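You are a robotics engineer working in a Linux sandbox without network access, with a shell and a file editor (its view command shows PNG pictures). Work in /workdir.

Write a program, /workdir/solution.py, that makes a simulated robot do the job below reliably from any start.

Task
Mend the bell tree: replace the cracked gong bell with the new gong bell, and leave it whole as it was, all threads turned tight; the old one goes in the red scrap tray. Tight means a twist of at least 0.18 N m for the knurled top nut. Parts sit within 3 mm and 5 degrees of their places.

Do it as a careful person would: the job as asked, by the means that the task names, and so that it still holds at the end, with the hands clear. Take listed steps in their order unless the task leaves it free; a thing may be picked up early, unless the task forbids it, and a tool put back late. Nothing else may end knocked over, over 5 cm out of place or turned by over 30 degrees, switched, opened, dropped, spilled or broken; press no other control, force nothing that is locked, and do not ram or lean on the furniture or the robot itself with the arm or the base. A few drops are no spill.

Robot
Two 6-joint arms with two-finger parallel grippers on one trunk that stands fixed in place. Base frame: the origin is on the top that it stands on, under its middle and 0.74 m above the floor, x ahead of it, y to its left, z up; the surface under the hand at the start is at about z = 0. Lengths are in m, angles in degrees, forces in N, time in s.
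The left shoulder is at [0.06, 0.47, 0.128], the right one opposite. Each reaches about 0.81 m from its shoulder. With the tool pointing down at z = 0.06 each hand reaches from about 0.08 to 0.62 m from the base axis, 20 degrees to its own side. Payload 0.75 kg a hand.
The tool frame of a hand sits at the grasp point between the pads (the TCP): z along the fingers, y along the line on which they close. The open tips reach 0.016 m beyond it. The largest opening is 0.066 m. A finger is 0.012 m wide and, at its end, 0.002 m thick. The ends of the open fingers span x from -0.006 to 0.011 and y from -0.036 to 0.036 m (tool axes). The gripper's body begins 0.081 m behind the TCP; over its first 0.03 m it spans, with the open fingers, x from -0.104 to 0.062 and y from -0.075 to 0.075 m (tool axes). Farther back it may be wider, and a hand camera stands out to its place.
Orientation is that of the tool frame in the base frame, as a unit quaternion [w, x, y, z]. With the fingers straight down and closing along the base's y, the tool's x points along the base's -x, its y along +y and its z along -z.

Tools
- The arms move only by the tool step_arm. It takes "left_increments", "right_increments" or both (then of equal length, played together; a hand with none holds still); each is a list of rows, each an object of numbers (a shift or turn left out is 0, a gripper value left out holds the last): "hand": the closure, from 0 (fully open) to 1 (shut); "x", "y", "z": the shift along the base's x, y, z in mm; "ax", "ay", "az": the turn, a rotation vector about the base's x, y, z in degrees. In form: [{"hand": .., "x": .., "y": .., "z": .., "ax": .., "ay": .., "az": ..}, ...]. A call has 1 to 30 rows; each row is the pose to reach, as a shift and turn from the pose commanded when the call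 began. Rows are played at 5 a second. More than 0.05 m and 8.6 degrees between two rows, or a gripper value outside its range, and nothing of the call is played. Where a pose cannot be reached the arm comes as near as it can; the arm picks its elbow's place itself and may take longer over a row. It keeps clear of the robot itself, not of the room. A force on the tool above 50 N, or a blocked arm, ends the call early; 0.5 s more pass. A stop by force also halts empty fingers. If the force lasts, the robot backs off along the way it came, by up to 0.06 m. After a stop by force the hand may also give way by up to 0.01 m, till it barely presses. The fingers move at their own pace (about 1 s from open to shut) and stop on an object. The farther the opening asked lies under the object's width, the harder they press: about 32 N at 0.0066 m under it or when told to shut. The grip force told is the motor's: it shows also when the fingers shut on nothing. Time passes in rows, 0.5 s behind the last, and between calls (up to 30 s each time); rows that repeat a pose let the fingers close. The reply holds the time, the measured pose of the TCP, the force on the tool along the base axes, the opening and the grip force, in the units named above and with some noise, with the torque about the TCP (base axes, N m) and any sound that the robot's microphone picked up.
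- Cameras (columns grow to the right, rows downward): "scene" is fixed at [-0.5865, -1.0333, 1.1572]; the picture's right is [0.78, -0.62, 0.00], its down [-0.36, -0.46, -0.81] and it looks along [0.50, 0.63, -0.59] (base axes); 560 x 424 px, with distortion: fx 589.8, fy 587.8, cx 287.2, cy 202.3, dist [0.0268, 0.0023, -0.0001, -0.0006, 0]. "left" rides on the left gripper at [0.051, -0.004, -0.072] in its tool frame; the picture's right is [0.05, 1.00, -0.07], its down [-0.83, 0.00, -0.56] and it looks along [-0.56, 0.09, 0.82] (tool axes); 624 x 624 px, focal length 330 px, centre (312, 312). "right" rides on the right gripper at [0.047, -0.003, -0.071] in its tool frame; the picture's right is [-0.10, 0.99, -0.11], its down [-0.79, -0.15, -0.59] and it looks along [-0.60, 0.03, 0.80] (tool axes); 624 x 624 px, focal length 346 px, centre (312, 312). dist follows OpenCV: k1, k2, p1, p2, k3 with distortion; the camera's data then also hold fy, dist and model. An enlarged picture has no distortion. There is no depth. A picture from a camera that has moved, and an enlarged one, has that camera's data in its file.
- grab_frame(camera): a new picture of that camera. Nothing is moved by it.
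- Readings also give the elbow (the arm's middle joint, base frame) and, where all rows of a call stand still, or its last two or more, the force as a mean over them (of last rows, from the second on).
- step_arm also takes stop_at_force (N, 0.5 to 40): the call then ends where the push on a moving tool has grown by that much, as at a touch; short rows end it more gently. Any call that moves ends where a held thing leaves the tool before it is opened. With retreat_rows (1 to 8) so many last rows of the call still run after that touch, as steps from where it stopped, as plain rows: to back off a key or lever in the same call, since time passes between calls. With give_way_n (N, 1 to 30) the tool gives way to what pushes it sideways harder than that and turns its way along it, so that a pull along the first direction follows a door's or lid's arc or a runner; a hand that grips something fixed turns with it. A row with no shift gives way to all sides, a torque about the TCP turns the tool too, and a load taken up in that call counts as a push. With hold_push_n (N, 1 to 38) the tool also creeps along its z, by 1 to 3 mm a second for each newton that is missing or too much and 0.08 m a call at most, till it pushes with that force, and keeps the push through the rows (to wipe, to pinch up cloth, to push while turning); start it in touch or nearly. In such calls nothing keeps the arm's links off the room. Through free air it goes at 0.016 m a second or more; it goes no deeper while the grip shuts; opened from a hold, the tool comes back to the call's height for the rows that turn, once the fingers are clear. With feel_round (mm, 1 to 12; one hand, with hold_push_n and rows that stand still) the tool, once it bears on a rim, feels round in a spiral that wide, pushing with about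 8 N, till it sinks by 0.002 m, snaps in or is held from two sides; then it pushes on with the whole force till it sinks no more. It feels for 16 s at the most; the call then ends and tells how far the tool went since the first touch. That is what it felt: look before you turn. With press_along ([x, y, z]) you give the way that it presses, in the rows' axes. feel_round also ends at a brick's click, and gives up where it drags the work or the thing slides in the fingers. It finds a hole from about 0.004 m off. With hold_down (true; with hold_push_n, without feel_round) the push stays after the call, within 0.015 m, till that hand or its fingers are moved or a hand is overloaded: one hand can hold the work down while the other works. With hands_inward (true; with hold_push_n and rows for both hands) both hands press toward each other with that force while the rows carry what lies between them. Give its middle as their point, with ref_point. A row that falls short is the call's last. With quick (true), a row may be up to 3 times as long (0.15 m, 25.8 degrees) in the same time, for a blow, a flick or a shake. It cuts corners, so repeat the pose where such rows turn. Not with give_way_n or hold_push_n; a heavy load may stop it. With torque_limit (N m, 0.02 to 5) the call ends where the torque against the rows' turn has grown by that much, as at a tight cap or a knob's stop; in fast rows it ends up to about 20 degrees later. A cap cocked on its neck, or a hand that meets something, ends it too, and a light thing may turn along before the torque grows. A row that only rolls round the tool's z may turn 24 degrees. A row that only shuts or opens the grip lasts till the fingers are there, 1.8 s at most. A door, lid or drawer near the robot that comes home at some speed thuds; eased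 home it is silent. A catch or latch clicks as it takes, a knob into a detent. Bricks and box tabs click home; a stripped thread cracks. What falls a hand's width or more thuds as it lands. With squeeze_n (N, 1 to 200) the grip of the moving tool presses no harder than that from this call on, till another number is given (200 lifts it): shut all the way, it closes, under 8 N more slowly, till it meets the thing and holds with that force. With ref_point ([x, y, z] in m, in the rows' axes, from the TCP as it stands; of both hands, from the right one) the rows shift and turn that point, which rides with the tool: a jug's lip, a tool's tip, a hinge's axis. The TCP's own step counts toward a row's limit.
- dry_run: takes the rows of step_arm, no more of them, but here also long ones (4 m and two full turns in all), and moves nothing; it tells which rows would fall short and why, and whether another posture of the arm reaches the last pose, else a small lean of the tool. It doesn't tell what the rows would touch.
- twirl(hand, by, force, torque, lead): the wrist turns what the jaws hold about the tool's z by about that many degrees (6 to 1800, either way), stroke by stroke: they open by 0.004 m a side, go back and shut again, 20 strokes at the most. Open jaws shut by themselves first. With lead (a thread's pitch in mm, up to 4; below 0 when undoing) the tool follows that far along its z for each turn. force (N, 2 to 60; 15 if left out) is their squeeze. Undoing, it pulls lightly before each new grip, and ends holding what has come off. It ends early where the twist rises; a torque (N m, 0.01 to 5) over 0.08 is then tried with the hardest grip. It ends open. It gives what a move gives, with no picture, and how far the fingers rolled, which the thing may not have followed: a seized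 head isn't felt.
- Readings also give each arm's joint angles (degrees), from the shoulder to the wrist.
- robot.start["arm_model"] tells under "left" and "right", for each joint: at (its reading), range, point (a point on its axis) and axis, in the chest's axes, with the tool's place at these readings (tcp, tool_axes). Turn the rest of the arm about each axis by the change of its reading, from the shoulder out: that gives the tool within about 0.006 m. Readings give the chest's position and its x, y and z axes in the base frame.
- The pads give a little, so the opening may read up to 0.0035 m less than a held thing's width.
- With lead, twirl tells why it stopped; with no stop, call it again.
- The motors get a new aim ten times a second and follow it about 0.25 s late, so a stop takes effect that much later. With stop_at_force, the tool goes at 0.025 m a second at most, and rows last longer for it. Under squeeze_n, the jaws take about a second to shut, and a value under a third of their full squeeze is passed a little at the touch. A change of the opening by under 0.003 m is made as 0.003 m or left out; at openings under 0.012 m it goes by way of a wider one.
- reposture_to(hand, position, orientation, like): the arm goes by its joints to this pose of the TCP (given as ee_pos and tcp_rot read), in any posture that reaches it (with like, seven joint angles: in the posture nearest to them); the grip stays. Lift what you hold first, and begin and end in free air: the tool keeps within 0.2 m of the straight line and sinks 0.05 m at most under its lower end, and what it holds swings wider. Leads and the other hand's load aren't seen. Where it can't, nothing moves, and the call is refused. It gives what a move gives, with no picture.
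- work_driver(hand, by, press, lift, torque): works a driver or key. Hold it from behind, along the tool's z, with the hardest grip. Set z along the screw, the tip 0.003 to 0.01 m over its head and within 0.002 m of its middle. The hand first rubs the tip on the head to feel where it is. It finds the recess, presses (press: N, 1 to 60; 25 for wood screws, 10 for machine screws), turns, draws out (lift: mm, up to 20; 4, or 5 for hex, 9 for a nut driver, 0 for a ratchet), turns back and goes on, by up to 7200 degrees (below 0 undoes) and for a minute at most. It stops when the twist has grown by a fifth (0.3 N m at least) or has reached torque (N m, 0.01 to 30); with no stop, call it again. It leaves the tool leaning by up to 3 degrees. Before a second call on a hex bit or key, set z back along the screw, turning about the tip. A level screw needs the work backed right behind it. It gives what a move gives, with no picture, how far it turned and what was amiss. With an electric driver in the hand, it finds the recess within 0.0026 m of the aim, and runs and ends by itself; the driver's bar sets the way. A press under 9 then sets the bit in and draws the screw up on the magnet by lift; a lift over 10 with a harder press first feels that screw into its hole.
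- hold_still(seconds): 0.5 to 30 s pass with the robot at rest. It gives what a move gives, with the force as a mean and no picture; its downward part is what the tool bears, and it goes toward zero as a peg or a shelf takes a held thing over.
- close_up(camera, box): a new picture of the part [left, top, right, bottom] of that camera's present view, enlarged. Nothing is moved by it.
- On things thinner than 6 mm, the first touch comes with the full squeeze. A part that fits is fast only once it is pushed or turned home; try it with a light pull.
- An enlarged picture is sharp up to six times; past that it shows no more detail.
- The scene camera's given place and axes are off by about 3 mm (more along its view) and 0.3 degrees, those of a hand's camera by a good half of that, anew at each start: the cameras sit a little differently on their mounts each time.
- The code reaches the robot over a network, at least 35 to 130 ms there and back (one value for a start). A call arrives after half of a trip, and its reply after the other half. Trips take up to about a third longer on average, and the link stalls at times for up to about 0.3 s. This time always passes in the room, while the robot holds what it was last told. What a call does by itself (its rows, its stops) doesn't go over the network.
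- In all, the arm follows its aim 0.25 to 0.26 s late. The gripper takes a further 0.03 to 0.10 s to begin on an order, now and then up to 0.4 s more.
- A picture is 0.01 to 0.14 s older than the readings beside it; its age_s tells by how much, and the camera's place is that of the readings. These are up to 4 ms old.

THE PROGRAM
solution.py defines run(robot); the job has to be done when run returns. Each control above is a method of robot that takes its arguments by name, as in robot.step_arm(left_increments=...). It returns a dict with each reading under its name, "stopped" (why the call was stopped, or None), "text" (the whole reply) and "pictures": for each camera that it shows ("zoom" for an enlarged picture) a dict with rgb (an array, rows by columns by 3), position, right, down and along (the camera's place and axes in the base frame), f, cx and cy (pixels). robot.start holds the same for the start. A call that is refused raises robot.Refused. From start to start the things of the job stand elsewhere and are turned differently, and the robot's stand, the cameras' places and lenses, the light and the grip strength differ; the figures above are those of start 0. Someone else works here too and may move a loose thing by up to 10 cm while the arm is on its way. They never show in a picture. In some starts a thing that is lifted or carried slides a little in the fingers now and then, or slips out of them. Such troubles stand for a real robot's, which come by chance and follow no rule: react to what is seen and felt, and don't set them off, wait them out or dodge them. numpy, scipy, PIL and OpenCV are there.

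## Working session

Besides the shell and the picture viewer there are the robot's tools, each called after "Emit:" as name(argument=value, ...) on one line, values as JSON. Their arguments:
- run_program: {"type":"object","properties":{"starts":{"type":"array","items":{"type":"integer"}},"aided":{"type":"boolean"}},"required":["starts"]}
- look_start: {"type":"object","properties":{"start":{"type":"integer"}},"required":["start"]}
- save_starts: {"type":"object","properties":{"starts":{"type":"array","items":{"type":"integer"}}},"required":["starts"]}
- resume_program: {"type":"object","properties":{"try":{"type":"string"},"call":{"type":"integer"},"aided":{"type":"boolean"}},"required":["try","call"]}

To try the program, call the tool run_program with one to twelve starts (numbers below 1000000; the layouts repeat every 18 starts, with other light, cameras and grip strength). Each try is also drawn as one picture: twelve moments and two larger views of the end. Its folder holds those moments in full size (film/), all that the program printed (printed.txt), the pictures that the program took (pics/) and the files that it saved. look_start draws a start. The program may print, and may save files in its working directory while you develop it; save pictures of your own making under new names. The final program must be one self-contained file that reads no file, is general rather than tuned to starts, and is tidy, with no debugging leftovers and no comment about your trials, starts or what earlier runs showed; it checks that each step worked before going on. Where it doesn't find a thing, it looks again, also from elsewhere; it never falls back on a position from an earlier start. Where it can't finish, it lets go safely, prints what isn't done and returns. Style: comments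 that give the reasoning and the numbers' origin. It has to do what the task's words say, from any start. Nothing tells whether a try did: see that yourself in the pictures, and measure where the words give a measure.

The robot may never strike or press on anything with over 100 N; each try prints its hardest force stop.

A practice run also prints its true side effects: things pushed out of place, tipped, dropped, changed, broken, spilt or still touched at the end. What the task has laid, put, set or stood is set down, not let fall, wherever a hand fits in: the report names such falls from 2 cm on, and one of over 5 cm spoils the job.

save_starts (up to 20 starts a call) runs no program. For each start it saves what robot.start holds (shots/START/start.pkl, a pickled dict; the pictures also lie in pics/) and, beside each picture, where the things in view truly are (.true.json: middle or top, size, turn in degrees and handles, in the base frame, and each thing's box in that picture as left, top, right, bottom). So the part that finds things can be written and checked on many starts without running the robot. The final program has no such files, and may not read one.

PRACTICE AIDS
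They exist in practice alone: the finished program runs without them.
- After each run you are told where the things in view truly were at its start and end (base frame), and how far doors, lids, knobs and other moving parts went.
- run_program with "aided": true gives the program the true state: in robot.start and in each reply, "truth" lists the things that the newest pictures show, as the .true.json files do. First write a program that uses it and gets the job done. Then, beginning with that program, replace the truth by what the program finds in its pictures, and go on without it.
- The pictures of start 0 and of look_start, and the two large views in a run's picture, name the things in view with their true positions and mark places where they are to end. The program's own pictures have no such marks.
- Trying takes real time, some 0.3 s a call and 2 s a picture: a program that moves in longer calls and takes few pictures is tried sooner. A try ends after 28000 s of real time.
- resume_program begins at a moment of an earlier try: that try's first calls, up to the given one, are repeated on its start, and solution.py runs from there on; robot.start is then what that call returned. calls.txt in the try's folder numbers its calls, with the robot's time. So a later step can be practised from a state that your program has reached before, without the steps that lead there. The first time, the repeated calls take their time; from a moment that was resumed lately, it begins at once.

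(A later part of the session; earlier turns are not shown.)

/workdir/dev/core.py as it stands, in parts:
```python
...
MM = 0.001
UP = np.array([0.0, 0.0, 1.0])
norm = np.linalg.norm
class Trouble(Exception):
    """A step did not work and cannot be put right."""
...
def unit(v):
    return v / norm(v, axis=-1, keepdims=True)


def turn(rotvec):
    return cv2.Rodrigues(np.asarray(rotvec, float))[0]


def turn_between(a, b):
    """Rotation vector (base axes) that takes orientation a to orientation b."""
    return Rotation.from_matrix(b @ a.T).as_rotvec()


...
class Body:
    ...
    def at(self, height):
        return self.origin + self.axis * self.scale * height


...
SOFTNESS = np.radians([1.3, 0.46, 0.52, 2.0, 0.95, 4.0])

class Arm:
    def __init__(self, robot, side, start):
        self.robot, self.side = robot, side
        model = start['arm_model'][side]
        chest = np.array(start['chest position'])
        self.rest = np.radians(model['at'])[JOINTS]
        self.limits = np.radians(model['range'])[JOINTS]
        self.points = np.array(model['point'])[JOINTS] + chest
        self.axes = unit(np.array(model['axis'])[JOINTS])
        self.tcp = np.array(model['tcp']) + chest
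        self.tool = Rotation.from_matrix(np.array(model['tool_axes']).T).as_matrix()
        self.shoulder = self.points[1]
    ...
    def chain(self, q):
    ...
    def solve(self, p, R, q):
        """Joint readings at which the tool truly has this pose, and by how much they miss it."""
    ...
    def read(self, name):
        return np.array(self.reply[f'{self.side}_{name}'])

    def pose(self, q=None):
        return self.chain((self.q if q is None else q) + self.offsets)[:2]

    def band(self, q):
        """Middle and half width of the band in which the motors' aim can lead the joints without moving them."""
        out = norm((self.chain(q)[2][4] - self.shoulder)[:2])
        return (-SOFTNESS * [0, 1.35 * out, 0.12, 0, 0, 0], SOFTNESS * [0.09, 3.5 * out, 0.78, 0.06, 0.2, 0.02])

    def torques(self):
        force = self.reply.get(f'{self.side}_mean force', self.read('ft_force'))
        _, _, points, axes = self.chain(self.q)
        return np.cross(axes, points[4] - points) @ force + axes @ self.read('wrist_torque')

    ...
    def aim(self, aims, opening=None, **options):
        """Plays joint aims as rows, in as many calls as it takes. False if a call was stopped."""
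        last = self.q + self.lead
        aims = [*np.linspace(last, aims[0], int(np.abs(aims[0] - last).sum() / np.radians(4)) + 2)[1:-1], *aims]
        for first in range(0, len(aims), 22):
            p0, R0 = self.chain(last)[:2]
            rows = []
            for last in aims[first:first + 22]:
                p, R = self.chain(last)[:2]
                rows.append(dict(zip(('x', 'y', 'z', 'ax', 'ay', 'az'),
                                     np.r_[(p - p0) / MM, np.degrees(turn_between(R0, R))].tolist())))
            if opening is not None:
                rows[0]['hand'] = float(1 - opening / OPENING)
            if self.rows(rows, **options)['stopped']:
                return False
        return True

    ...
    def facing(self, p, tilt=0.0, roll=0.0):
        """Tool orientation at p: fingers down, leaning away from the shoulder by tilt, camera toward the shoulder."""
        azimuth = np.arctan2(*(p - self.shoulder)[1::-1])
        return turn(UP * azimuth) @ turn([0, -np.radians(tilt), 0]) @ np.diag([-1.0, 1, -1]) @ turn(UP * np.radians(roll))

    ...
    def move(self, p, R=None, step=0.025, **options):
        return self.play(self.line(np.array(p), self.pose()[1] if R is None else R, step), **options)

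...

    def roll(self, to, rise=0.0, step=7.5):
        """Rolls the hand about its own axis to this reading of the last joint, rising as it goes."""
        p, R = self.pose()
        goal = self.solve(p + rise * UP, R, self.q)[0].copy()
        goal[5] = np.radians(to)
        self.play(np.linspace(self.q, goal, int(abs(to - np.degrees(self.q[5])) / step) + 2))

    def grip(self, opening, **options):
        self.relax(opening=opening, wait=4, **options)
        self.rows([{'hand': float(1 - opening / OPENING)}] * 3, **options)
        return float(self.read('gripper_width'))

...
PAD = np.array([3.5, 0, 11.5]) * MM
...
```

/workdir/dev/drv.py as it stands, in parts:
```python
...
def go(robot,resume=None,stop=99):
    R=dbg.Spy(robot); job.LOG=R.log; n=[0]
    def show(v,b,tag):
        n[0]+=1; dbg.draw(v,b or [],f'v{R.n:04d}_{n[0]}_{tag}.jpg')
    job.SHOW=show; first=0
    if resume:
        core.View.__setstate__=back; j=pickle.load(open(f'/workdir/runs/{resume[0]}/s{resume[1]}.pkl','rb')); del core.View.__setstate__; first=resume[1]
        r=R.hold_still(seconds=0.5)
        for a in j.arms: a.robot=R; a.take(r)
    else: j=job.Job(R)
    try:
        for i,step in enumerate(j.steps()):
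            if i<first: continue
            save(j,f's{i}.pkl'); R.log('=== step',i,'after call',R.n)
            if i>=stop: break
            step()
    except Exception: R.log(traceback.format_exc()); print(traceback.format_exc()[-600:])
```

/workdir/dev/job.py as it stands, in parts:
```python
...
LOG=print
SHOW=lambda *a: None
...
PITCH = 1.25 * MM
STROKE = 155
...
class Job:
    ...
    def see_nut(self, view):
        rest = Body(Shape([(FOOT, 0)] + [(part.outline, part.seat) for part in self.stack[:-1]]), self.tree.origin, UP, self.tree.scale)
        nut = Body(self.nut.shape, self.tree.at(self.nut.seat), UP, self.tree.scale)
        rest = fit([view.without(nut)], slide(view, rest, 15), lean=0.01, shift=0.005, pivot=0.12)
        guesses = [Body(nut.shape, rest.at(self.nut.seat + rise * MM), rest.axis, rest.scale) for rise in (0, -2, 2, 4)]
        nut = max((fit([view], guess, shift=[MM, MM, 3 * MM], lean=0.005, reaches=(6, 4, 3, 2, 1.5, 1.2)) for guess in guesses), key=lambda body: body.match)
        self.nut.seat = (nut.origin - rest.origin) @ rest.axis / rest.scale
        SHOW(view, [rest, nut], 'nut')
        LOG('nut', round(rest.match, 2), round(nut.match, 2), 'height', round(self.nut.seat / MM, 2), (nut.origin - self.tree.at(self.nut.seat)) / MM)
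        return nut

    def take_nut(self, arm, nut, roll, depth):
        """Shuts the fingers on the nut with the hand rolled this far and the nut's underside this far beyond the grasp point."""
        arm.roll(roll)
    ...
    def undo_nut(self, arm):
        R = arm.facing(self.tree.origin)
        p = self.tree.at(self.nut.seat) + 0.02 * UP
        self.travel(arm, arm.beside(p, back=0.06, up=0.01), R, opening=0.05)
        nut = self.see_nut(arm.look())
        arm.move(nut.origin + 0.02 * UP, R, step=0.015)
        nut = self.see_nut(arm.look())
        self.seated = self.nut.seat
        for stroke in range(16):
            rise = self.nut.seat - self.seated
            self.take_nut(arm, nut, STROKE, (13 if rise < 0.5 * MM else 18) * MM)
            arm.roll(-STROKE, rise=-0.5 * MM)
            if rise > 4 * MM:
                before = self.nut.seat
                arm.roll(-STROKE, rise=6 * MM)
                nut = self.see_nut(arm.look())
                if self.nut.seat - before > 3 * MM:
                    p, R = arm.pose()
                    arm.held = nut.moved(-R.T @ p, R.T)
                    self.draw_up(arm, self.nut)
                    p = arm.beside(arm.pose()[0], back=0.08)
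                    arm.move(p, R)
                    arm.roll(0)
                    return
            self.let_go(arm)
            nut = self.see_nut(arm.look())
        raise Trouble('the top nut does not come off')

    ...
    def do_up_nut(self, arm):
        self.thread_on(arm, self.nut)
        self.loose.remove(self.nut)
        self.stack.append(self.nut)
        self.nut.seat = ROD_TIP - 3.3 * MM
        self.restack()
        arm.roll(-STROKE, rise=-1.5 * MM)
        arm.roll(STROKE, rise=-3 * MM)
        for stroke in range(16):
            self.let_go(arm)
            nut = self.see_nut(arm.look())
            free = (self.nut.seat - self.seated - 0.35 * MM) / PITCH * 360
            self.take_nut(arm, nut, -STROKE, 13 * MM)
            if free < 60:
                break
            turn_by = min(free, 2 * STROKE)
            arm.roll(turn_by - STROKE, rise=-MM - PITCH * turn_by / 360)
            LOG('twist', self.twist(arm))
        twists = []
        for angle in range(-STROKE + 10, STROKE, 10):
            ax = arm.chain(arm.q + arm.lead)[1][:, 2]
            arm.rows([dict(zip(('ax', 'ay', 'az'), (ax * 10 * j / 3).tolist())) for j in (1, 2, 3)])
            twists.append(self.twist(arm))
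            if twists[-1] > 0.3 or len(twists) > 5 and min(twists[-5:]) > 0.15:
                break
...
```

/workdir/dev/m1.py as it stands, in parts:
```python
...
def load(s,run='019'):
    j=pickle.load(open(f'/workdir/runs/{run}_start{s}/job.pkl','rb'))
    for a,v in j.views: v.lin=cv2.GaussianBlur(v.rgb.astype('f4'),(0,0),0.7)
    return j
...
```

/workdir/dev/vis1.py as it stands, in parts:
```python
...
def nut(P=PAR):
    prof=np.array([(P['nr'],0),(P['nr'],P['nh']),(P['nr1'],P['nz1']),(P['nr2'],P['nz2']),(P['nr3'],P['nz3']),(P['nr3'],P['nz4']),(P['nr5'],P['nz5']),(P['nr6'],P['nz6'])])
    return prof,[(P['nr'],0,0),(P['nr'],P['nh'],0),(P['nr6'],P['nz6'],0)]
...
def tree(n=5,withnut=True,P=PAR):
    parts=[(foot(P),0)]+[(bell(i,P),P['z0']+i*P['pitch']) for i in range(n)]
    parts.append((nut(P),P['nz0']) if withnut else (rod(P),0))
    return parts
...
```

```bash
cd /workdir && sed -n '/=== step 1/,$p' runs/020_start6/log.txt | cut -c1-190 | grep -v '^  ' | head -90; sed -n '/=== step 1/,$p' runs/020_start1/log.txt | grep -v '^#' | head -50
```

```text
=== step 1 after call 47
shades [79.19 87.62 54.16 87.03 90.87]
part new bell (0.38, array([ 315.58, -267.13,   -1.54]))
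part new bell (0.38, array([ 316.49, -266.82,    0.04]))
=== step 2 after call 47
#48 step_ r (17, [155.3, 153.7, -112.9])  t 110.6 p [ 231.9 -114.4  208.9] F [1.11, 2.6, 3.59] T [-0.26, 0.04, -0.02] w 50.0 0.1 r -0.8 
nut 0.52 0.66 height 179.06 [ 0.07  0.05 -0.08]
#50 step_ r (9, [29.6, 55.2, -17.1])  t 113.6 p [260.4 -60.2 187.5] F [-4.89, -9.03, -4.03] T [0.28, -0.02, 0.04] w 50.0 0.0 r -0.9 
nut 0.49 0.66 height 178.95 [0.04 0.41 0.05]
#52 step_ r (22, [-1.9, -0.8, 3.9])  t 119.3 p [259.  -60.7 190.6] F [-5.8, -8.1, -4.2] T [0.11, -0.11, 0.01] w 50.0 0.1 r 155.0 
#53 step_ r (2, [0.0, 0.0, 0.0])  t 120.4 p [259.  -60.7 190.6] F [-4.7, -8.36, -3.51] T [0.16, -0.12, 0.03] w 50.0 0.2 r 155.0 
#54 step_ r (6, [-0.1, -4.4, 5.5])  t 122.2 p [260.4 -62.8 189.1] F [5.55, 11.68, 3.17] T [-0.24, 0.04, -0.04] w 50.0 0.1 r 154.7 
#55 step_ r (3, [-1.8, 2.6, -3.8])  t 123.5 p [260.4 -62.7 189.2] F [0.29, -0.31, -1.78] T [0.06, -0.09, 0.03] w 50.0 0.3 r 154.7 
#56 step_ r (3, [-1.2, 0.6, -0.0])  t 124.8 p [259.  -62.1 189.1] F [0.41, 0.15, -1.12] T [0.0, -0.1, 0.04] w 50.0 0.0 r 154.9 
settle (3, array([ 0.34,  0.11, -0.7 ]))
#57 step_ r (5, [0.8, -0.4, 0.0])  t 126.4 p [259.3 -62.2 189.1] F [0.14, -0.51, -0.36] T [0.04, -0.16, 0.05] w 24.1 33.0 r 154.7 
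#58 step_ r (3, [0, 0, 0])  t 127.7 p [259.3 -62.2 189.1] F [-0.2, -1.01, -0.11] T [0.1, -0.14, 0.03] w 24.1 33.3 r 154.7 
width top nut 24.099999999999998 25.133949760687536
#59 step_ r (22, [1.2, -0.8, 1.9])  t 132.7 p [257.9 -61.3 190.5] F [-3.2, -6.4, -7.5] T [0.25, -0.2, -0.04] w 22.9 33.0 r 0.0 
#60 step_ r (22, [-0.0, -0.0, -0.2])  t 137.8 p [258.1 -60.9 190.2] F [3.4, 9.6, 4.8] T [-0.12, 0.05, -0.07] w 22.9 32.9 r -154.2 
#61 step_ r (1, [0.0, 0.0, 0.0])  t 138.6 p [258.1 -60.9 190.2] F [3.62, 10.22, 4.85] T [-0.11, 0.06, -0.01] w 22.9 32.6 r -154.2 
#62 step_ r (3, [0.3, 0.7, 2.1])  t 139.9 p [258.1 -60.9 190.2] F [4.14, 9.0, 5.11] T [-0.34, 0.0, -0.04] w 22.9 33.1 r -154.3 
#63 step_ r (5, [0.7, 1.4, -3.8])  t 141.5 p [259.3 -61.  190.4] F [0.4, 1.41, 0.64] T [-0.09, -0.01, -0.02] w 45.1 0.1 r -154.4 
#64 step_ r (3, [0, 0, 0])  t 142.8 p [259.3 -61.  190.4] F [0.33, 1.26, 0.65] T [-0.15, -0.06, -0.06] w 45.1 0.1 r -154.4 
nut 0.48 0.7 height 179.74 [-1.98  0.02  0.12]
#66 step_ r (22, [-0.1, -0.2, 2.3])  t 148.4 p [259.2 -61.3 195.1] F [-4.2, -9.7, -4.0] T [0.16, -0.18, 0.02] w 45.1 0.2 r 0.0 
#67 step_ r (22, [-0.0, -0.0, 0.0])  t 153.5 p [260.7 -59.  186.8] F [4.9, 10.0, 1.4] T [-0.08, 0.09, 0.05] w 45.1 0.0 r 154.3 
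#68 step_ r (1, [0.0, 0.0, 0.0])  t 154.3 p [260.7 -59.  186.8] F [4.69, 9.96, 1.99] T [-0.11, 0.08, 0.01] w 45.1 0.1 r 154.3 
#69 step_ r (4, [-4.7, -6.2, 15.0])  t 155.8 p [256.6 -64.9 202.9] F [5.48, 11.1, 3.3] T [-0.2, -0.01, 0.0] w 45.1 0.1 r 154.5 
#70 step_ r (4, [2.3, 5.5, -16.2])  t 157.2 p [256.3 -63.  193.7] F [-4.44, -8.79, -3.75] T [0.11, -0.16, -0.01] w 45.1 0.1 r 154.3 
#71 step_ r (3, [1.1, -0.5, 3.7])  t 158.5 p [257.8 -62.3 193.9] F [-0.93, -1.99, -0.94] T [-0.26, 0.08, -0.05] w 45.1 0.1 r 154.1 
settle (3, array([-0.45, -0.22,  0.24]))
#72 step_ r (5, [-1.4, -1.6, -2.1])  t 160.1 p [257.8 -62.1 193.8] F [1.14, 2.2, 1.71] T [0.09, 0.16, 0.0] w 24.1 33.1 r 154.1 
#73 step_ r (3, [0, 0, 0])  t 161.4 p [257.8 -62.1 193.8] F [0.87, 1.88, 0.61] T [0.13, 0.19, -0.03] w 24.1 32.6 r 154.2 
width top nut 24.099999999999998 25.133949760687536
#74 step_ r (22, [-0.7, 0.1, 0.1])  t 166.4 p [256.  -61.5 194.7] F [-0.8, 1.5, 0.1] T [0.23, -0.14, -0.04] w 24.1 33.1 r 0.1 
#75 step_ r (22, [-0.0, -0.0, -0.0])  t 171.5 p [253.3 -62.1 194.7] F [-0.3, 2.4, 6.5] T [-0.02, 0.03, -0.04] w 24.1 33.4 r -154.3 
#76 step_ r (1, [0.0, 0.0, 0.0])  t 172.3 p [253.3 -62.1 194.7] F [0.0, 2.62, 6.3] T [-0.1, 0.11, -0.04] w 24.1 32.6 r -154.3 
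#77 step_ r (3, [0.3, 0.7, 1.7])  t 173.7 p [253.3 -62.  194.7] F [-0.95, 0.69, 3.01] T [0.07, 0.13, -0.07] w 24.1 32.8 r -154.3 
#78 step_ r (5, [-0.0, -0.0, 0.0])  t 175.7 p [257.  -61.9 193.6] F [3.12, 7.0, 3.3] T [-0.25, 0.0, -0.02] w 45.1 0.1 r -154.7 
#79 step_ r (3, [0, 0, 0])  t 177.0 p [257.  -61.9 193.6] F [3.7, 7.81, 3.59] T [-0.26, 0.04, -0.01] w 45.1 0.1 r -154.7 
nut 0.47 0.72 height 180.59 [-5.96 -0.19  0.1 ]
#81 step_ r (22, [0.7, 0.7, 1.2])  t 182.7 p [256.6 -63.3 198.8] F [-3.5, -7.5, -1.6] T [0.01, 0.01, 0.0] w 45.1 0.0 r 0.2 
#82 step_ r (22, [-0.0, -0.0, 0.0])  t 187.7 p [257.4 -60.5 190.9] F [5.8, 11.8, 2.5] T [-0.19, 0.13, 0.01] w 45.1 0.2 r 154.9 
#83 step_ r (1, [0.0, 0.0, 0.0])  t 188.6 p [257.4 -60.5 191. ] F [5.18, 11.53, 3.12] T [-0.17, 0.17, 0.03] w 45.1 0.1 r 154.9 
#84 step_ r (4, [-6.3, -4.6, 11.5])  t 190.0 p [253.1 -63.7 202.6] F [5.6, 10.77, 2.82] T [0.01, 0.15, 0.02] w 45.1 0.1 r 155.4 
#85 step_ r (3, [2.0, 2.3, -19.2])  t 191.3 p [253.1 -63.  195.8] F [0.68, 1.79, 3.48] T [-0.23, 0.08, -0.02] w 45.1 0.1 r 155.4 
settle (2, array([ 0.22,  0.32, -0.85]))
#86 step_ r (5, [-0.5, 0.1, 7.9])  t 192.9 p [253.5 -63.2 195.6] F [1.77, 4.53, 0.88] T [-0.18, -0.06, -0.01] w 23.7 32.8 r 155.4 
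#87 step_ r (3, [0, 0, 0])  t 194.2 p [253.5 -63.2 195.6] F [2.51, 5.26, 1.6] T [-0.18, -0.04, 0.0] w 23.7 33.1 r 155.3 
width top nut 23.7 25.133949760687536
#88 step_ r (22, [0.4, -0.5, -2.3])  t 199.2 p [251.5 -61.6 197. ] F [-4.4, -4.0, 0.0] T [0.34, -0.13, -0.01] w 23.3 32.9 r 0.5 
#89 step_ r (22, [-0.0, -0.0, -0.0])  t 204.3 p [247.1 -63.5 196.7] F [-3.2, -1.7, 5.6] T [0.24, 0.01, 0.0] w 23.3 33.2 r -154.4 
#90 step_ r (1, [0.0, 0.0, 0.0])  t 205.1 p [247.2 -63.5 196.7] F [-2.82, -2.48, 5.59] T [0.2, 0.06, 0.0] w 23.3 33.4 r -154.4 
#91 step_ r (3, [0.3, 0.7, 1.6])  t 206.4 p [247.2 -63.5 196.7] F [-1.66, -0.43, 6.15] T [-0.21, 0.18, 0.02] w 23.3 33.1 r -154.5 
#92 step_ r (5, [0.0, 0.0, -0.0])  t 208.9 p [247.2 -63.4 196.6] F [1.36, 3.32, 1.79] T [-0.25, 0.02, -0.01] w 45.1 0.0 r -154.5 
#93 step_ r (3, [0, 0, 0])  t 210.2 p [247.2 -63.4 196.6] F [2.5, 4.91, 2.6] T [-0.26, -0.01, 0.03] w 45.1 0.1 r -154.5 
nut 0.26 0.18 height 182.18 [-2.62  2.66 -1.53]
#95 step_ r (22, [1.4, -0.2, 2.1])  t 215.8 p [254.4 -64.5 199.4] F [-3.4, -5.8, -2.6] T [0.21, -0.16, -0.01] w 45.1 0.1 r -0.6 
#96 step_ r (22, [-0.0, -0.0, 0.0])  t 220.8 p [256.3 -62.9 192.2] F [3.5, 7.5, 1.4] T [-0.15, 0.14, 0.0] w 45.1 0.0 r 154.0 
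#97 step_ r (1, [0.0, 0.0, 0.0])  t 221.7 p [256.3 -62.9 192.2] F [4.3, 7.89, 1.35] T [-0.11, 0.14, 0.05] w 45.1 0.0 r 154.0 
#98 step_ r (4, [-0.8, 3.1, 14.5])  t 223.1 p [255.5 -60.7 205.7] F [4.12, 8.62, 1.46] T [-0.17, 0.18, -0.02] w 45.1 0.1 r 154.4 
#99 step_ r (4, [2.4, 1.1, -22.6])  t 224.6 p [256.2 -60.1 195.5] F [-2.07, -2.3, 0.46] T [0.24, -0.08, -0.06] w 45.1 0.0 r 154.3 
settle (2, array([ 0.49,  0.23, -0.56]))
#100 step_ r (5, [-1.1, -1.2, 3.8])  t 226.2 p [248.7 -57.3 195.3] F [0.65, 7.62, 6.65] T [-0.26, 0.06, -0.01] w 22.6 33.4 r 154.2 
#101 step_ r (3, [0, 0, 0])  t 227.5 p [248.7 -57.3 195.3] F [1.58, 8.42, 7.66] T [-0.23, 0.09, -0.02] w 22.6 33.1 r 154.2 
width top nut 22.599999999999998 25.133949760687536
#102 step_ r (22, [-3.5, 1.5, 7.3])  t 232.5 p [249.4 -63.7 198.6] F [-8.4, -14.1, -7.0] T [0.12, -0.01, 0.01] w 22.2 33.2 r -0.1 
#103 step_ r (22, [-0.1, -0.1, 0.1])  t 237.6 p [254.4 -57.8 197.1] F [6.8, 13.4, 5.0] T [-0.21, 0.05, -0.05] w 21.5 32.9 r -153.9 
#104 step_ r (1, [0.0, 0.0, 0.0])  t 238.4 p [254.4 -57.8 197.1] F [6.55, 12.89, 4.69] T [-0.18, 0.05, -0.06] w 21.5 32.6 r -154.0 
#105 step_ r (3, [0.3, 0.7, 1.4])  t 239.7 p [254.4 -57.8 197.2] F [3.6, 7.1, 1.15] T [0.07, -0.01, -0.03] w 21.5 32.6 r -154.0 
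#106 step_ r (5, [0.0, 0.0, -0.0])  t 242.6 p [254.3 -57.8 197.2] F [-2.56, -5.8, -3.13] T [0.21, -0.1, -0.01] w 44.4 0.1 r -154.0 
#107 step_ r (3, [0, 0, 0])  t 243.8 p [254.3 -57.8 197.2] F [-2.68, -5.95, -3.15] T [0.2, -0.16, 0.01] w 44.4 0.0 r -154.0 
nut 0.26 0.2 height 183.15 [-1.5   3.8  -1.81]
#109 step_ r (22, [0.3, -0.9, 2.9])  t 249.5 p [251.7 -60.5 208. ] F [-3.5, -11.3, -4.6] T [0.23, -0.12, 0.02] w 44.4 0.1 r 0.2 
#110 step_ r (22, [-0.0, -0.0, 0.0])  t 254.6 p [253.7 -58.6 198.9] F [5.4, 12.3, 4.1] T [-0.18, 0.16, 0.0] w 44.4 0.1 r 153.8 
#111 step_ r (1, [0.0, 0.0, 0.0])  t 255.4 p [253.7 -58.6 198.9] F [5.85, 12.34, 3.79] T [-0.23, 0.21, 0.02] w 44.4 0.2 r 153.8 
#112 step_ r (5, [3.5, -3.2, 4.5])  t 257.1 p [255.1 -60.  205.2] F [5.42, 11.68, 3.58] T [-0.23, 0.17, 0.02] w 44.4 0.0 r 153.6 
#113 step_ r (4, [3.8, 4.5, -17.2])  t 258.5 p [258.1 -58.5 194.7] F [-4.69, -8.99, -3.92] T [0.22, -0.11, -0.01] w 44.4 0.0 r 153.4 
settle (2, array([-0.33, -0.02,  0.96]))
#114 step_ r (5, [-1.5, -1.0, 3.9])  t 260.1 p [248.8 -54.5 194.9] F [-3.04, 1.56, 0.01] T [-0.1, 0.04, -0.03] w 21.1 32.7 r 153.2 
#115 step_ r (3, [0, 0, 0])  t 261.4 p [248.8 -54.5 194.9] F [-3.24, 1.15, -0.01] T [-0.07, 0.05, 0.01] w 21.1 32.6 r 153.2 
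width top nut 21.1 25.133949760687536
Traceback (most recent call last):
core.Slipped: the fingers missed the top nut

=== step 1 after call 47
shades [ 97.19 106.95  61.33 105.93 114.61]
part new bell (0.3, array([ 280.76, -316.82,   -4.99]))
part new bell (0.45, array([ 283.14, -314.76,   -5.49]))
=== step 2 after call 47
nut 0.57 0.72 height 179.12 [-0.16  0.25  0.14]
nut 0.52 0.72 height 178.72 [-0.27 -0.02 -0.17]
settle (8, array([0.6 , 0.21, 1.44]))
width top nut 23.2 25.36168858523047
nut 0.53 0.75 height 179.72 [-6.38 -0.16 -0.09]
settle (3, array([ 0.22, -0.25,  0.88]))
width top nut 24.2 25.36168858523047
nut 0.37 0.13 height 185.31 [-2.17  3.18 -2.74]
settle (7, array([ 0.04, -0.38, -1.54]))
width top nut 22.3 25.36168858523047
nut 0.37 0.23 height 190.21 [-7.62 10.08  0.11]
held 0.32 [-0.92 -6.14  4.08] [0.88 9.7  1.33] [ 2.76 -6.83 18.69]
tree 0.3 0.9 [-5.69  3.17 -0.55] [ 1.63 -0.48]
      > stopped in row 8 (right hand): the held thing left the tool; the commanded pose is now the measured one
Traceback (most recent call last):
  File "/workdir/dev/drv.py", line 29, in go
    step()
    ~~~~^^
  File "/workdir/dev/job.py", line 412, in <lambda>
    yield lambda: self.undo_nut(self.nut_arm)
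                  ~~~~~~~~~~~~~^^^^^^^^^^^^^^
  File "/workdir/dev/job.py", line 367, in undo_nut
    arm.move(p, R)
    ~~~~~~~~^^^^^^
  File "/workdir/dev/core.py", line 448, in move
    return self.play(self.line(np.array(p), self.pose()[1] if R is None else R, step), **options)
           ~~~~~~~~~^^^^^^^^^^^^^^^^^^^^^^^^^^^^^^^^^^^^^^^^^^^^^^^^^^^^^^^^^^^^^^^^^^^^^^^^^^^^^
  File "/workdir/dev/core.py", line 407, in play
    done = self.aim(aims + aims[-1:] * wait, **options)
  File "/workdir/dev/core.py", line 396, in aim
    if self.rows(rows, **options)['stopped']:
       ~~~~~~~~~^^^^^^^^^^^^^^^^^
  File "/workdir/dev/core.py", line 381, in rows
    return self.call('step_arm', **{f'{self.side}_increments': rows}, **options)
           ~~~~~~~~~^^^^^^^^^^^^^^^^^^^^^^^^^^^^^^^^^^^^^^^^^^^^^^^^^^^^^^^^^^^^
  File "/workdir/dev/core.py", line 377, in call
    raise Slipped('a part left the fingers')
core.Slipped: a part left the fingers
```

```bash
cd /workdir && cat > dev/m4.py <<'E'
import sys; sys.path.insert(0,'/workdir/dev')
from core import *
import pickle,dbg
for s in range(18):
    st=pickle.load(open(f'shots/{s}/start.pkl','rb'))
    for h in('left','right'):
        a=Arm(None,h,st); p,R=a.pose(); out=unit((p-a.shoulder)*[1,1,0]); r=np.degrees(turn_between(np.diag([-1.,1,-1]),R))
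        print(s,h[0],p*1000,round(norm((p-a.shoulder)[:2]),3),'pitch %.2f side %.2f yaw %.2f'%(r@np.cross(UP,out),r@out,r[2]),end=' | ')
    print()
E
python3 dev/m4.py
cat > solution.py <<'E'
import sys; sys.path.insert(0,'/workdir/dev')
from core import *
import pickle,dbg
def run(robot):
    rec=[]; R=dbg.Spy(robot)
    for h,sg in (('right',-1),('left',1)):
        a=Arm(R,h,robot.start); old=a.rows
        def rows(r,**k):
            o=old(r,**k); rec.append((h,[r[-1].get(x,0) for x in('x','y','z','ax','ay','az')],a.q.copy(),a.lead.copy(),a.torques())); return o
        a.rows=rows
        p=a.shoulder*[1,.94,0]+[.2,0,.3]; a.move(p,a.facing(p))
        d=unit(np.array([0.07,-0.4*sg,0]))
        for r,z,t in [(.2,.1,0),(.3,.1,0),(.3,.3,0),(.3,.2,30),(.25,.3,0),(.3,.12,30),(.2,.3,0)]:
            p=a.shoulder*[1,1,0]+r*d+z*UP; a.move(p,a.facing(p,t)); a.rows([{}]*4)
        d=unit(np.array([0.2,-0.4*sg,0]))
        for r,z,t in [(.4,.27,0),(.48,.26,0),(.44,.26,0),(.6,.27,35),(.55,.26,20),(.46,.26,0),(.5,.26,30),(.42,.26,0)]:
            p=a.shoulder*[1,1,0]+r*d+z*UP; a.move(p,a.facing(p,t)); a.rows([{}]*4)
        p=a.shoulder*[1,.94,0]+[.2,0,.3]; a.move(p,a.facing(p))
    pickle.dump(rec,open('rec.pkl','wb'))
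E
```

```text
0 l [300.4  469.5  324.17] 0.24 pitch 0.80 side 0.10 yaw -0.02 | 0 r [ 281.79 -213.2   325.73] 0.339 pitch 0.84 side -0.03 yaw 0.16 | 
1 l [300.07 469.79 324.36] 0.24 pitch 0.86 side 0.10 yaw 0.06 | 1 r [ 297.13 -189.77  321.67] 0.367 pitch 0.87 side 0.25 yaw 0.31 | 
2 l [309.72 170.23 320.58] 0.39 pitch 0.87 side 0.01 yaw -0.26 | 2 r [278.37 -77.03 320.2 ] 0.45 pitch 0.83 side -0.04 yaw 0.27 | 
3 l [298.34 293.7  349.91] 0.297 pitch 0.65 side -0.07 yaw -0.06 | 3 r [ 300.55 -469.77  324.52] 0.241 pitch 0.73 side 0.17 yaw -0.21 | 
4 l [300.65 470.72 324.33] 0.241 pitch 0.74 side -0.02 yaw 0.01 | 4 r [ 307.47 -172.1   324.42] 0.387 pitch 0.77 side -0.05 yaw 0.24 | 
5 l [279.32  72.93 311.51] 0.454 pitch 0.99 side 0.05 yaw -0.25 | 5 r [ 250.88 -143.08  339.21] 0.379 pitch 0.86 side -0.06 yaw 0.19 | 
6 l [275.91  85.55 324.61] 0.441 pitch 0.93 side 0.12 yaw -0.22 | 6 r [ 262.86 -118.95  324.5 ] 0.406 pitch 0.84 side -0.04 yaw 0.25 | 
7 l [300.75 469.33 324.8 ] 0.241 pitch 0.62 side 0.08 yaw -0.04 | 7 r [ 289.22 -203.73  311.21] 0.351 pitch 0.70 side 0.03 yaw 0.01 | 
8 l [259.89 127.26 334.39] 0.397 pitch 0.98 side 0.05 yaw -0.21 | 8 r [ 300.77 -469.68  330.32] 0.241 pitch 0.71 side -0.12 yaw -0.02 | 
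9 l [274.42  88.68 325.79] 0.437 pitch 0.80 side -0.13 yaw -0.34 | 9 r [ 293.41 -196.5   326.03] 0.36 pitch 0.79 side -0.04 yaw 0.19 | 
10 l [300.59 469.81 325.63] 0.24 pitch 0.62 side 0.09 yaw 0.04 | 10 r [ 307.92 -173.2   328.99] 0.387 pitch 0.92 side -0.12 yaw 0.22 | 
11 l [259.38 126.39 320.68] 0.397 pitch 0.93 side -0.04 yaw -0.34 | 11 r [272.29 -95.   320.22] 0.431 pitch 0.95 side -0.04 yaw 0.24 | 
12 l [260.2  125.28 315.17] 0.399 pitch 0.92 side 0.04 yaw -0.24 | 12 r [272.   -97.16 314.93] 0.429 pitch 1.00 side 0.04 yaw 0.16 | 
13 l [300.59 470.36 325.66] 0.241 pitch 0.81 side -0.06 yaw -0.05 | 13 r [ 255.78 -133.45  331.56] 0.389 pitch 0.82 side 0.03 yaw 0.37 | 
14 l [264.16 117.9  323.18] 0.407 pitch 0.98 side 0.08 yaw -0.29 | 14 r [ 258.99 -127.53  323.5 ] 0.396 pitch 0.95 side -0.07 yaw 0.21 | 
15 l [299.99 470.69 324.84] 0.24 pitch 0.64 side -0.09 yaw 0.13 | 15 r [ 272.21 -225.98  315.42] 0.323 pitch 0.88 side -0.05 yaw 0.18 | 
16 l [262.28 120.64 325.41] 0.404 pitch 0.79 side -0.05 yaw -0.33 | 16 r [ 266.37 -109.09  325.09] 0.416 pitch 0.84 side -0.07 yaw 0.22 | 
17 l [263.47 118.88 315.78] 0.406 pitch 0.92 side -0.02 yaw -0.29 | 17 r [271.   -98.   315.31] 0.428 pitch 0.96 side -0.03 yaw 0.32 | 
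```

Emit:
run_program(starts=[6,1,2], aided=true)

```text
start 6: the program ran to its end; ended at 151 s after 65 calls; force stops 0; side effects: none; picture: runs/021_start6/film.png
truly, at the start (base frame, m): bell tree foot middle [0.256, -0.055, 0.092], turned -81.0 degrees; largest gong bell middle [0.256, -0.055, 0.052], turned -81.0 degrees; large gong bell middle [0.256, -0.055, 0.079], turned -81.0 degrees; new gong bell middle [0.306, -0.264, 0.02], turned -81.0 degrees; small gong bell middle [0.256, -0.055, 0.133], turned -81.0 degrees; smallest gong bell middle [0.256, -0.055, 0.16], turned -81.0 degrees; knurled top nut middle [0.256, -0.055, 0.196], turned -81.0 degrees; cracked gong bell middle [0.256, -0.055, 0.106], turned -81.0 degrees; red scrap tray top [0.257, 0.164, 0.003], turned -94.0 degrees; red scrap tray middle [0.257, 0.164, 0.005], turned -94.0 degrees; spares tray middle [0.287, -0.298, 0.005], turned -79.0 degrees; leaflet middle [0.547, -0.165, 0.13], turned -96.0 degrees
truly, at the end (base frame, m): bell tree foot middle [0.256, -0.055, 0.092], turned -81.0 degrees; largest gong bell middle [0.256, -0.055, 0.052], turned -81.0 degrees; large gong bell middle [0.256, -0.055, 0.079], turned -81.0 degrees; new gong bell middle [0.306, -0.264, 0.02], turned -81.0 degrees; small gong bell middle [0.256, -0.055, 0.133], turned -81.0 degrees; smallest gong bell middle [0.256, -0.055, 0.16], turned -81.0 degrees; knurled top nut middle [0.256, -0.055, 0.196], turned -81.0 degrees; cracked gong bell middle [0.256, -0.055, 0.106], turned -81.0 degrees; red scrap tray top [0.257, 0.164, 0.003], turned -94.0 degrees; spares tray middle [0.287, -0.298, 0.005], turned -79.0 degrees; yellow t-shirt middle [0.463, -0.583, 0.033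], its own corners (two of the hem, then the upper outer ends) [[0.459, -0.504, 0.003], [0.466, -0.576, 0.003], [0.363, -0.631, 0.003], [0.54, -0.53, 0.003]], the middle of its top edge [0.438, -0.667, 0.006], 21% lying open; clothes basket middle [0.453, -0.58, 0.035], turned 179.0 degrees; red scrap tray middle [0.257, 0.164, 0.005], turned -94.0 degrees

start 1: the program ran to its end; ended at 144 s after 64 calls; force stops 0; side effects: none; picture: runs/021_start1/film.png
truly, at the start (base frame, m): bell tree foot middle [0.294, -0.103, 0.088], turned -100.0 degrees; largest gong bell middle [0.294, -0.103, 0.048], turned -100.0 degrees; large gong bell middle [0.294, -0.103, 0.075], turned -100.0 degrees; new gong bell middle [0.272, -0.318, 0.016], turned -100.0 degrees; small gong bell middle [0.294, -0.103, 0.129], turned -100.0 degrees; smallest gong bell middle [0.294, -0.103, 0.156], turned -100.0 degrees; knurled top nut middle [0.294, -0.103, 0.192], turned -100.0 degrees; cracked gong bell middle [0.294, -0.103, 0.102], turned -100.0 degrees; red scrap tray top [0.246, 0.115, -0.001], turned -89.0 degrees; spares tray middle [0.257, -0.314, 0.001], turned -101.0 degrees; leaflet middle [0.583, -0.148, 0.126], turned -87.0 degrees; red scrap tray middle [0.246, 0.115, 0.001], turned -89.0 degrees
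truly, at the end (base frame, m): bell tree foot middle [0.294, -0.103, 0.088], turned -100.0 degrees; largest gong bell middle [0.294, -0.103, 0.048], turned -100.0 degrees; large gong bell middle [0.294, -0.103, 0.075], turned -100.0 degrees; new gong bell middle [0.272, -0.318, 0.016], turned -100.0 degrees; small gong bell middle [0.294, -0.103, 0.129], turned -100.0 degrees; smallest gong bell middle [0.294, -0.103, 0.156], turned -100.0 degrees; knurled top nut middle [0.294, -0.103, 0.192], turned -100.0 degrees; cracked gong bell middle [0.294, -0.103, 0.102], turned -100.0 degrees; red scrap tray top [0.246, 0.115, -0.001], turned -89.0 degrees; spares tray middle [0.257, -0.314, 0.001], turned -101.0 degrees; yellow t-shirt middle [0.469, -0.604, 0.029], its own corners (two of the hem, then the upper outer ends) [[0.464, -0.525, -0.002], [0.473, -0.597, -0.002], [0.371, -0.654, -0.002], [0.546, -0.549, -0.002]], the middle of its top edge [0.447, -0.688, 0.002], 20% lying open; clothes basket middle [0.46, -0.601, 0.031], turned -180.0 degrees

start 2: the program ran to its end; ended at 146 s after 65 calls; force stops 0; side effects: none; picture: runs/021_start2/film.png
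truly, at the start (base frame, m): bell tree foot middle [0.274, 0.007, 0.086], turned -89.0 degrees; largest gong bell middle [0.274, 0.007, 0.045], turned -89.0 degrees; large gong bell middle [0.274, 0.007, 0.073], turned -89.0 degrees; new gong bell middle [0.291, -0.208, 0.013], turned -89.0 degrees; small gong bell middle [0.274, 0.007, 0.128], turned -89.0 degrees; smallest gong bell middle [0.274, 0.007, 0.155], turned -89.0 degrees; knurled top nut middle [0.274, 0.007, 0.192], turned -89.0 degrees; cracked gong bell middle [0.274, 0.007, 0.1], turned -89.0 degrees; red scrap tray top [0.258, 0.199, -0.004], turned -107.0 degrees; red scrap tray middle [0.258, 0.199, -0.002], turned -107.0 degrees; spares tray middle [0.275, -0.215, -0.002], turned -103.0 degrees; leaflet middle [0.571, -0.09, 0.123], turned -74.0 degrees
truly, at the end (base frame, m): bell tree foot middle [0.274, 0.007, 0.086], turned -89.0 degrees; largest gong bell middle [0.274, 0.007, 0.045], turned -89.0 degrees; large gong bell middle [0.274, 0.007, 0.073], turned -89.0 degrees; new gong bell middle [0.291, -0.208, 0.013], turned -89.0 degrees; small gong bell middle [0.274, 0.007, 0.128], turned -89.0 degrees; smallest gong bell middle [0.274, 0.007, 0.155], turned -89.0 degrees; knurled top nut middle [0.274, 0.007, 0.192], turned -89.0 degrees; cracked gong bell middle [0.274, 0.007, 0.1], turned -89.0 degrees; red scrap tray top [0.258, 0.199, -0.004], turned -107.0 degrees; spares tray middle [0.275, -0.215, -0.002], turned -103.0 degrees; yellow t-shirt middle [0.529, -0.49, 0.026], its own corners (two of the hem, then the upper outer ends) [[0.516, -0.412, -0.005], [0.532, -0.483, -0.005], [0.436, -0.549, -0.005], [0.6, -0.427, -0.005]], the middle of its top edge [0.515, -0.576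, -0.001], 21% lying open; clothes basket middle [0.519, -0.488, 0.028], turned -174.0 degrees; red scrap tray middle [0.258, 0.199, -0.002], turned -107.0 degrees
```

```bash
cd /workdir && cat > dev/m5.py <<'E'
import sys; sys.path.insert(0,'/workdir/dev')
from core import *
import pickle,dbg
for s in (6,1,2):
    st=pickle.load(open(f'shots/{s}/start.pkl','rb')); rec=pickle.load(open(f'runs/021_start{s}/rec.pkl','rb'))
    for h in('left','right'):
        a=Arm(None,h,st); R=np.diag([-1.,1,-1]); p=a.chain(a.q+a.lead)[0]; out=[]
        for hh,d,q,lead,tq in rec:
            if hh!=h: continue
            R=turn(np.radians(d[3:]))@R; p=p+np.array(d[:3])*MM
            if any(d): continue
            p1,R1,pts,ax=a.chain(q+lead); o=unit((p1-a.shoulder)*[1,1,0]); r=np.degrees(turn_between(R,R1)); B=np.array([o,np.cross(UP,o),UP])
            out.append(np.r_[norm((pts[4]-a.shoulder)[:2]),norm((p1-a.shoulder)[:2]),p1[2],B@r,B@(p1-p)*1000,np.degrees(q+lead-a.solve(p,R,q)[0])])
        out=np.array(out); print(s,h,out.mean(0)[3:],out.std(0)[3:6])
        if s==1: print(out)
E
python3 dev/m5.py
```

```text
6 left [-0.1   0.88 -0.29 -2.5  -0.56  1.34  0.03  0.08 -0.64  0.15  1.44 -0.27] [0.13 0.34 0.2 ]
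6 right [ -0.2    4.88  -0.73 -19.68  -7.05  -7.6   -0.71  -1.46   2.49  -0.1    3.85  -0.06] [0.44 5.62 1.27]
1 left [ 0.06  1.18  0.06 -0.03 -0.64 -3.3   0.11  0.73 -0.57 -0.08  1.02  0.16] [0.15 0.38 0.3 ]
[[  0.2    0.2    0.1   -0.17   0.67   0.65  -1.96  -0.35   1.93  -0.08  -0.12  -0.32   0.19   1.1    0.5 ]
 [  0.3    0.3    0.1    0.08   1.25  -0.03  -2.42  -0.12   0.03   0.08   0.34  -0.39  -0.08   1.3    0.08]
 [  0.3    0.3    0.3   -0.04   1.12  -0.24   0.23  -0.75  -1.19   0.12   0.73  -0.53   0.04   0.92  -0.11]
 [  0.2    0.3    0.2   -0.03   1.05   0.24  -1.56   1.1   -1.75  -0.23   0.33  -0.24   0.04   0.96  -0.  ]
 [  0.25   0.25   0.3    0.23   0.66   0.29   0.99   0.25  -0.85   0.13   0.57  -0.32  -0.25   0.42   0.37]
 [  0.2    0.29   0.12   0.31   0.8   -0.5   -4.07  -0.25   0.94   0.1   -0.62  -0.04  -0.16   1.46  -0.36]
 [  0.2    0.21   0.3    0.08   0.73   0.17   0.1   -0.11   1.3    0.11   0.55  -0.64  -0.08   0.83   0.26]
 [  0.4    0.4    0.27   0.28   1.04  -0.33   1.36  -2.4   -3.03   0.49   0.95  -0.7   -0.29   0.79   0.11]
 [  0.48   0.48   0.26   0.09   1.4   -0.02   0.09  -1.76  -5.58   0.25   1.04  -0.63  -0.1    0.99   0.2 ]
 [  0.44   0.44   0.27   0.1    1.54   0.27   1.44   0.1   -5.63   0.04   1.33  -0.89  -0.11   1.1    0.28]
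 [  0.49   0.6    0.26  -0.04   1.91   0.11   1.11  -2.31 -10.62   0.29   1.48  -1.13  -0.22   1.57   0.43]
 [  0.48   0.55   0.26  -0.18   1.54   0.26   1.43  -0.72 -10.24   0.06   1.25  -0.43   0.05   0.71   0.36]
 [  0.45   0.46   0.27   0.08   1.     0.44   1.03   0.84  -3.83  -0.07   0.93  -0.71  -0.09   0.79   0.35]
 [  0.4    0.5    0.26   0.13   1.77  -0.24   0.43  -2.2   -7.49   0.32   1.1   -0.61  -0.18   1.28   0.08]
 [  0.42   0.42   0.26  -0.11   1.27  -0.18   1.3   -0.88  -3.53   0.07   1.13  -0.93   0.11   1.07  -0.09]]
1 right [ 0.19  1.06  0.41 -1.88  0.25 -1.01 -0.07  0.32 -0.53  0.35  1.27 -0.49] [0.16 0.38 0.26]
[[ 0.2   0.19  0.1   0.11  0.46  0.21 -4.78  2.3   2.02  0.56 -0.91  0.23  0.13  1.13  0.28]
 [ 0.3   0.3   0.1   0.12  0.79  0.2  -3.51 -0.37  3.3  -0.15 -0.43 -0.22  0.13  1.43 -0.41]
 [ 0.3   0.3   0.3   0.31  1.    0.55 -1.88  1.12  1.86  0.01  0.38 -0.76  0.32  1.38 -0.47]
 [ 0.2   0.3   0.2  -0.02  0.83  0.57 -2.63 -0.24  0.58 -0.35 -0.1  -0.33  0.6   1.26 -1.19]
 [ 0.25  0.25  0.3   0.29  0.61  0.45 -1.7   1.14  2.14  0.03  0.17 -0.58  0.3   1.01 -0.35]
 [ 0.2   0.3   0.12 -0.11  1.1   0.88 -4.28  1.88  1.01  0.2  -0.53 -0.23  0.45  1.86 -1.02]
 [ 0.2   0.2   0.3   0.29  0.79  0.15 -1.78  2.72  1.98  0.48  0.27 -0.59  0.29  1.11  0.4 ]
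 [ 0.4   0.4   0.27  0.32  0.85  0.51 -2.29 -0.62 -0.44 -0.25  0.12 -0.09  0.32  0.81 -0.69]
 [ 0.49  0.48  0.25  0.3   1.74  0.02 -0.35 -2.25 -4.17 -0.39  1.5  -1.72  0.32  1.95 -0.32]
 [ 0.43  0.44  0.27  0.22  1.08  0.38 -0.7   0.39 -1.72 -0.06  0.64 -0.63  0.24  1.07 -0.39]
 [ 0.49  0.6   0.26  0.3   1.78  0.42 -1.13  0.61 -7.56 -0.13  0.91 -0.73  0.61  1.61 -0.5 ]
 [ 0.48  0.55  0.26  0.23  1.46  0.34 -1.25 -0.56 -5.32 -0.21  0.78 -0.61  0.42  1.29 -0.47]
 [ 0.46  0.46  0.27  0.33  1.13  0.6   1.04  0.69 -3.06 -0.06  1.13 -1.19  0.36  1.19 -0.57]
 [ 0.39  0.5   0.26 -0.15  1.42  0.85 -0.91 -0.78 -3.8  -0.27  0.65 -0.62  0.51  1.38 -1.28]
 [ 0.42  0.42  0.26  0.26  0.85 -0.02 -2.   -2.24 -1.95 -0.43  0.14  0.18  0.28  0.54 -0.37]]
2 left [-0.01  0.85 -0.2  -1.95 -0.83  0.36  0.16  0.15 -0.56  0.01  1.26 -0.04] [0.16 0.31 0.19]
2 right [ 0.17  0.83  0.3  -2.52  0.44  1.47 -0.01 -0.01 -0.62  0.22  1.46 -0.31] [0.11 0.23 0.16]
```

```bash
cd /workdir && grep -B1 '>' runs/021_start6/log.txt | head; cat > dev/m4.py <<'E'
import sys; sys.path.insert(0,'/workdir/dev')
from core import *
import pickle,dbg
st=pickle.load(open(f'shots/0/start.pkl','rb')); a=Arm(None,'left',st)
for r,z,t in [(.42,.195,0),(.46,.195,0),(.515,.195,0),(.46,.13,0),(.6,.13,35),(.6,.23,35),(.3,.04,0)]:
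    p=a.shoulder*[1,1,0]+[r,0,z]; q,m=a.solve(p,a.facing(p,t),a.q); p1,R,pts,ax=a.chain(q); J=np.cross(ax,p1+R@PAD-pts).T
    C=J*SOFTNESS@J.T; print(r,z,t,np.degrees(q)); print(np.c_[C*1000,np.linalg.inv(C)/1000], a.band(q)[1]/SOFTNESS, a.band(q)[1][1:3]/SOFTNESS[1:3]/J[2,1:3])
E
python3 dev/m4.py; grep -n "push" dev/old/core.py dev/base.py | head
```

```text
#22 step_ r (11, [72.8, 140.4, -7.1])  t 53.4 p [324.5   9.6 252. ] F [-13.3, -37.9, -22.2] T [2.91, -0.34, 0.12] w 65.9 0.1 r -0.1 
      > right hand out of reach, approached as far as the arm can: row 8 (row 8: the arm would meet the other arm; short by 0.023 m and 5.0 degrees)
--
#24 step_ r (7, [-7.7, 7.6, 13.5])  t 55.7 p [324.6   9.7 252. ] F [-12.6, -37.8, -21.5] T [2.91, -0.36, 0.12] w 65.9 0.0 r -0.1 
      > right hand out of reach, approached as far as the arm can: row 1 (row 1: the arm would meet the other arm; short by 0.004 m and 0.0 degrees)
0.42 0.195 0 [-0.   11.97 80.77  0.   87.31 -0.04]
[[ 1.23 -0.    0.41  0.87  0.   -0.16]
 [-0.    5.49  0.    0.    0.18 -0.  ]
 [ 0.41  0.    2.19 -0.16 -0.    0.49]] [0.09 1.47 0.78 0.06 0.2  0.02] [-3.53 -2.64]
0.46 0.195 0 [-0.   20.36 68.46  0.   91.24 -0.04]
[[ 1.15 -0.    0.33  0.91  0.   -0.12]
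 [-0.    6.28  0.    0.    0.16 -0.  ]
 [ 0.33  0.    2.47 -0.12 -0.    0.42]] [0.09 1.61 0.78 0.06 0.2  0.02] [-3.53 -2.63]
0.515 0.195 0 [ -0.    34.8   44.75   0.   100.5   -0.04]
[[ 0.99 -0.    0.17  1.02  0.   -0.06]
 [-0.    7.43  0.    0.    0.13 -0.  ]
 [ 0.17  0.    2.87 -0.06 -0.    0.35]] [0.09 1.8  0.78 0.06 0.2  0.02] [-3.52 -2.68]
0.46 0.13 0 [-0.   21.49 79.18  0.   79.38 -0.04]
[[ 1.39 -0.    0.73  0.85  0.   -0.25]
 [-0.    6.24  0.    0.    0.16 -0.  ]
 [ 0.73  0.    2.44 -0.25 -0.    0.49]] [0.09 1.61 0.78 0.06 0.2  0.02] [-3.53 -2.68]
0.6 0.13 35 [-0.   28.14 75.5   0.   41.41 -0.05]
[[ 1.06  0.    1.3   1.44  0.   -0.4 ]
 [ 0.    8.98  0.    0.    0.11 -0.  ]
 [ 1.3   0.    4.68 -0.4  -0.    0.32]] [0.09 1.7  0.78 0.06 0.2  0.02] [-2.81 -1.9 ]
0.6 0.23 35 [-0.   26.33 59.22  0.   59.5  -0.04]
[[ 0.78 -0.    0.48  1.36  0.   -0.14]
 [-0.    9.45  0.    0.    0.11 -0.  ]
 [ 0.48  0.    4.74 -0.14 -0.    0.22]] [0.09 1.7  0.78 0.06 0.2  0.02] [-2.81 -1.87]
0.3 0.04 0 [ -0.     1.15 127.42   0.    51.49  -0.05]
[[ 2.26  0.    1.06  0.76  0.   -0.68]
 [ 0.    2.97  0.    0.    0.34 -0.  ]
 [ 1.06  0.    1.19 -0.68 -0.    1.44]] [0.09 1.05 0.78 0.06 0.2  0.02] [-3.54 -3.38]
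```

```bash
cd /workdir && python3 - <<'E'
s=open('/workdir/dev/core.py').read()
s=s.replace("p0, R0 = self.chain(last)[:2]","p0, R0 = self.chain(last - SAG)[:2]").replace("p, R = self.chain(last)[:2]","p, R = self.chain(last - SAG)[:2]")
s=s.replace("\n\n\nclass Arm:","\nSAG = np.radians([0, 0.5, -0.6, 0, 1.2, 0])\n\n\nclass Arm:")
a=s.index("    def roll(self"); b=s.index("    def grip(self")
s=s[:a]+'''    def roll(self, to=None, push=0.0, step=7.5, wait=2):
        """Rolls the hand about its own axis to this reading of the last joint, while the motors push down (N)."""
        p, _, points, axes = self.chain(self.q)
        first = self.q + self.band(self.q)[0] - push * SOFTNESS * np.cross(axes, p - points)[:, 2]
        last = np.r_[first[:5], first[5] if to is None else np.radians(to)]
        self.aim([*np.linspace(first, last, int(abs(last[5] - first[5]) / np.radians(step)) + 2), *[last] * wait])

'''+s[b:]
s=s.replace('''        for first in range(0, len(aims), 22):
''','''        for batch in np.array_split(aims, (len(aims) + 22) // 23):
''').replace("for last in aims[first:first + 22]:","for last in batch:")
open('/workdir/dev/core.py','w').write(s)
s=open('/workdir/dev/job.py').read()
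s=s.replace("arm.roll(-STROKE, rise=-0.5 * MM)","arm.roll(-STROKE, push=2)").replace("arm.roll(-STROKE, rise=6 * MM)","arm.roll(push=-6, wait=4)")
s=s.replace("arm.roll(-STROKE, rise=-1.5 * MM)","arm.roll(-STROKE, push=4.5)").replace("arm.roll(STROKE, rise=-3 * MM)","arm.roll(STROKE, push=5.5)").replace("rise=-MM - PITCH * turn_by / 360","push=5")
s=s.replace('''        SHOW(view, [rest, nut], 'nut')
        LOG('nut', round(rest.match, 2), round(nut.match, 2), 'height', round(self.nut.seat / MM, 2), (nut.origin - self.tree.at(self.nut.seat)) / MM)
''','''        SHOW(view, [rest, nut], 'nut')
        LOG('nut', round(rest.match, 2), round(nut.match, 2), 'height', round(self.nut.seat / MM, 2), nut.origin / MM)
        if nut.match < 0.35:
            raise Trouble('nut lost')
        self.tree.origin[:2] = nut.origin[:2]
''')
open('/workdir/dev/job.py','w').write(s)
E
cat > solution.py <<'E'
import sys; sys.path.insert(0,'/workdir/dev')
import drv
def run(robot): drv.go(robot)
E
sed -i 's/print(traceback.format_exc()\[-600:\])/print(traceback.format_exc()[-150:])/' dev/drv.py
```

```text
(no output)
```

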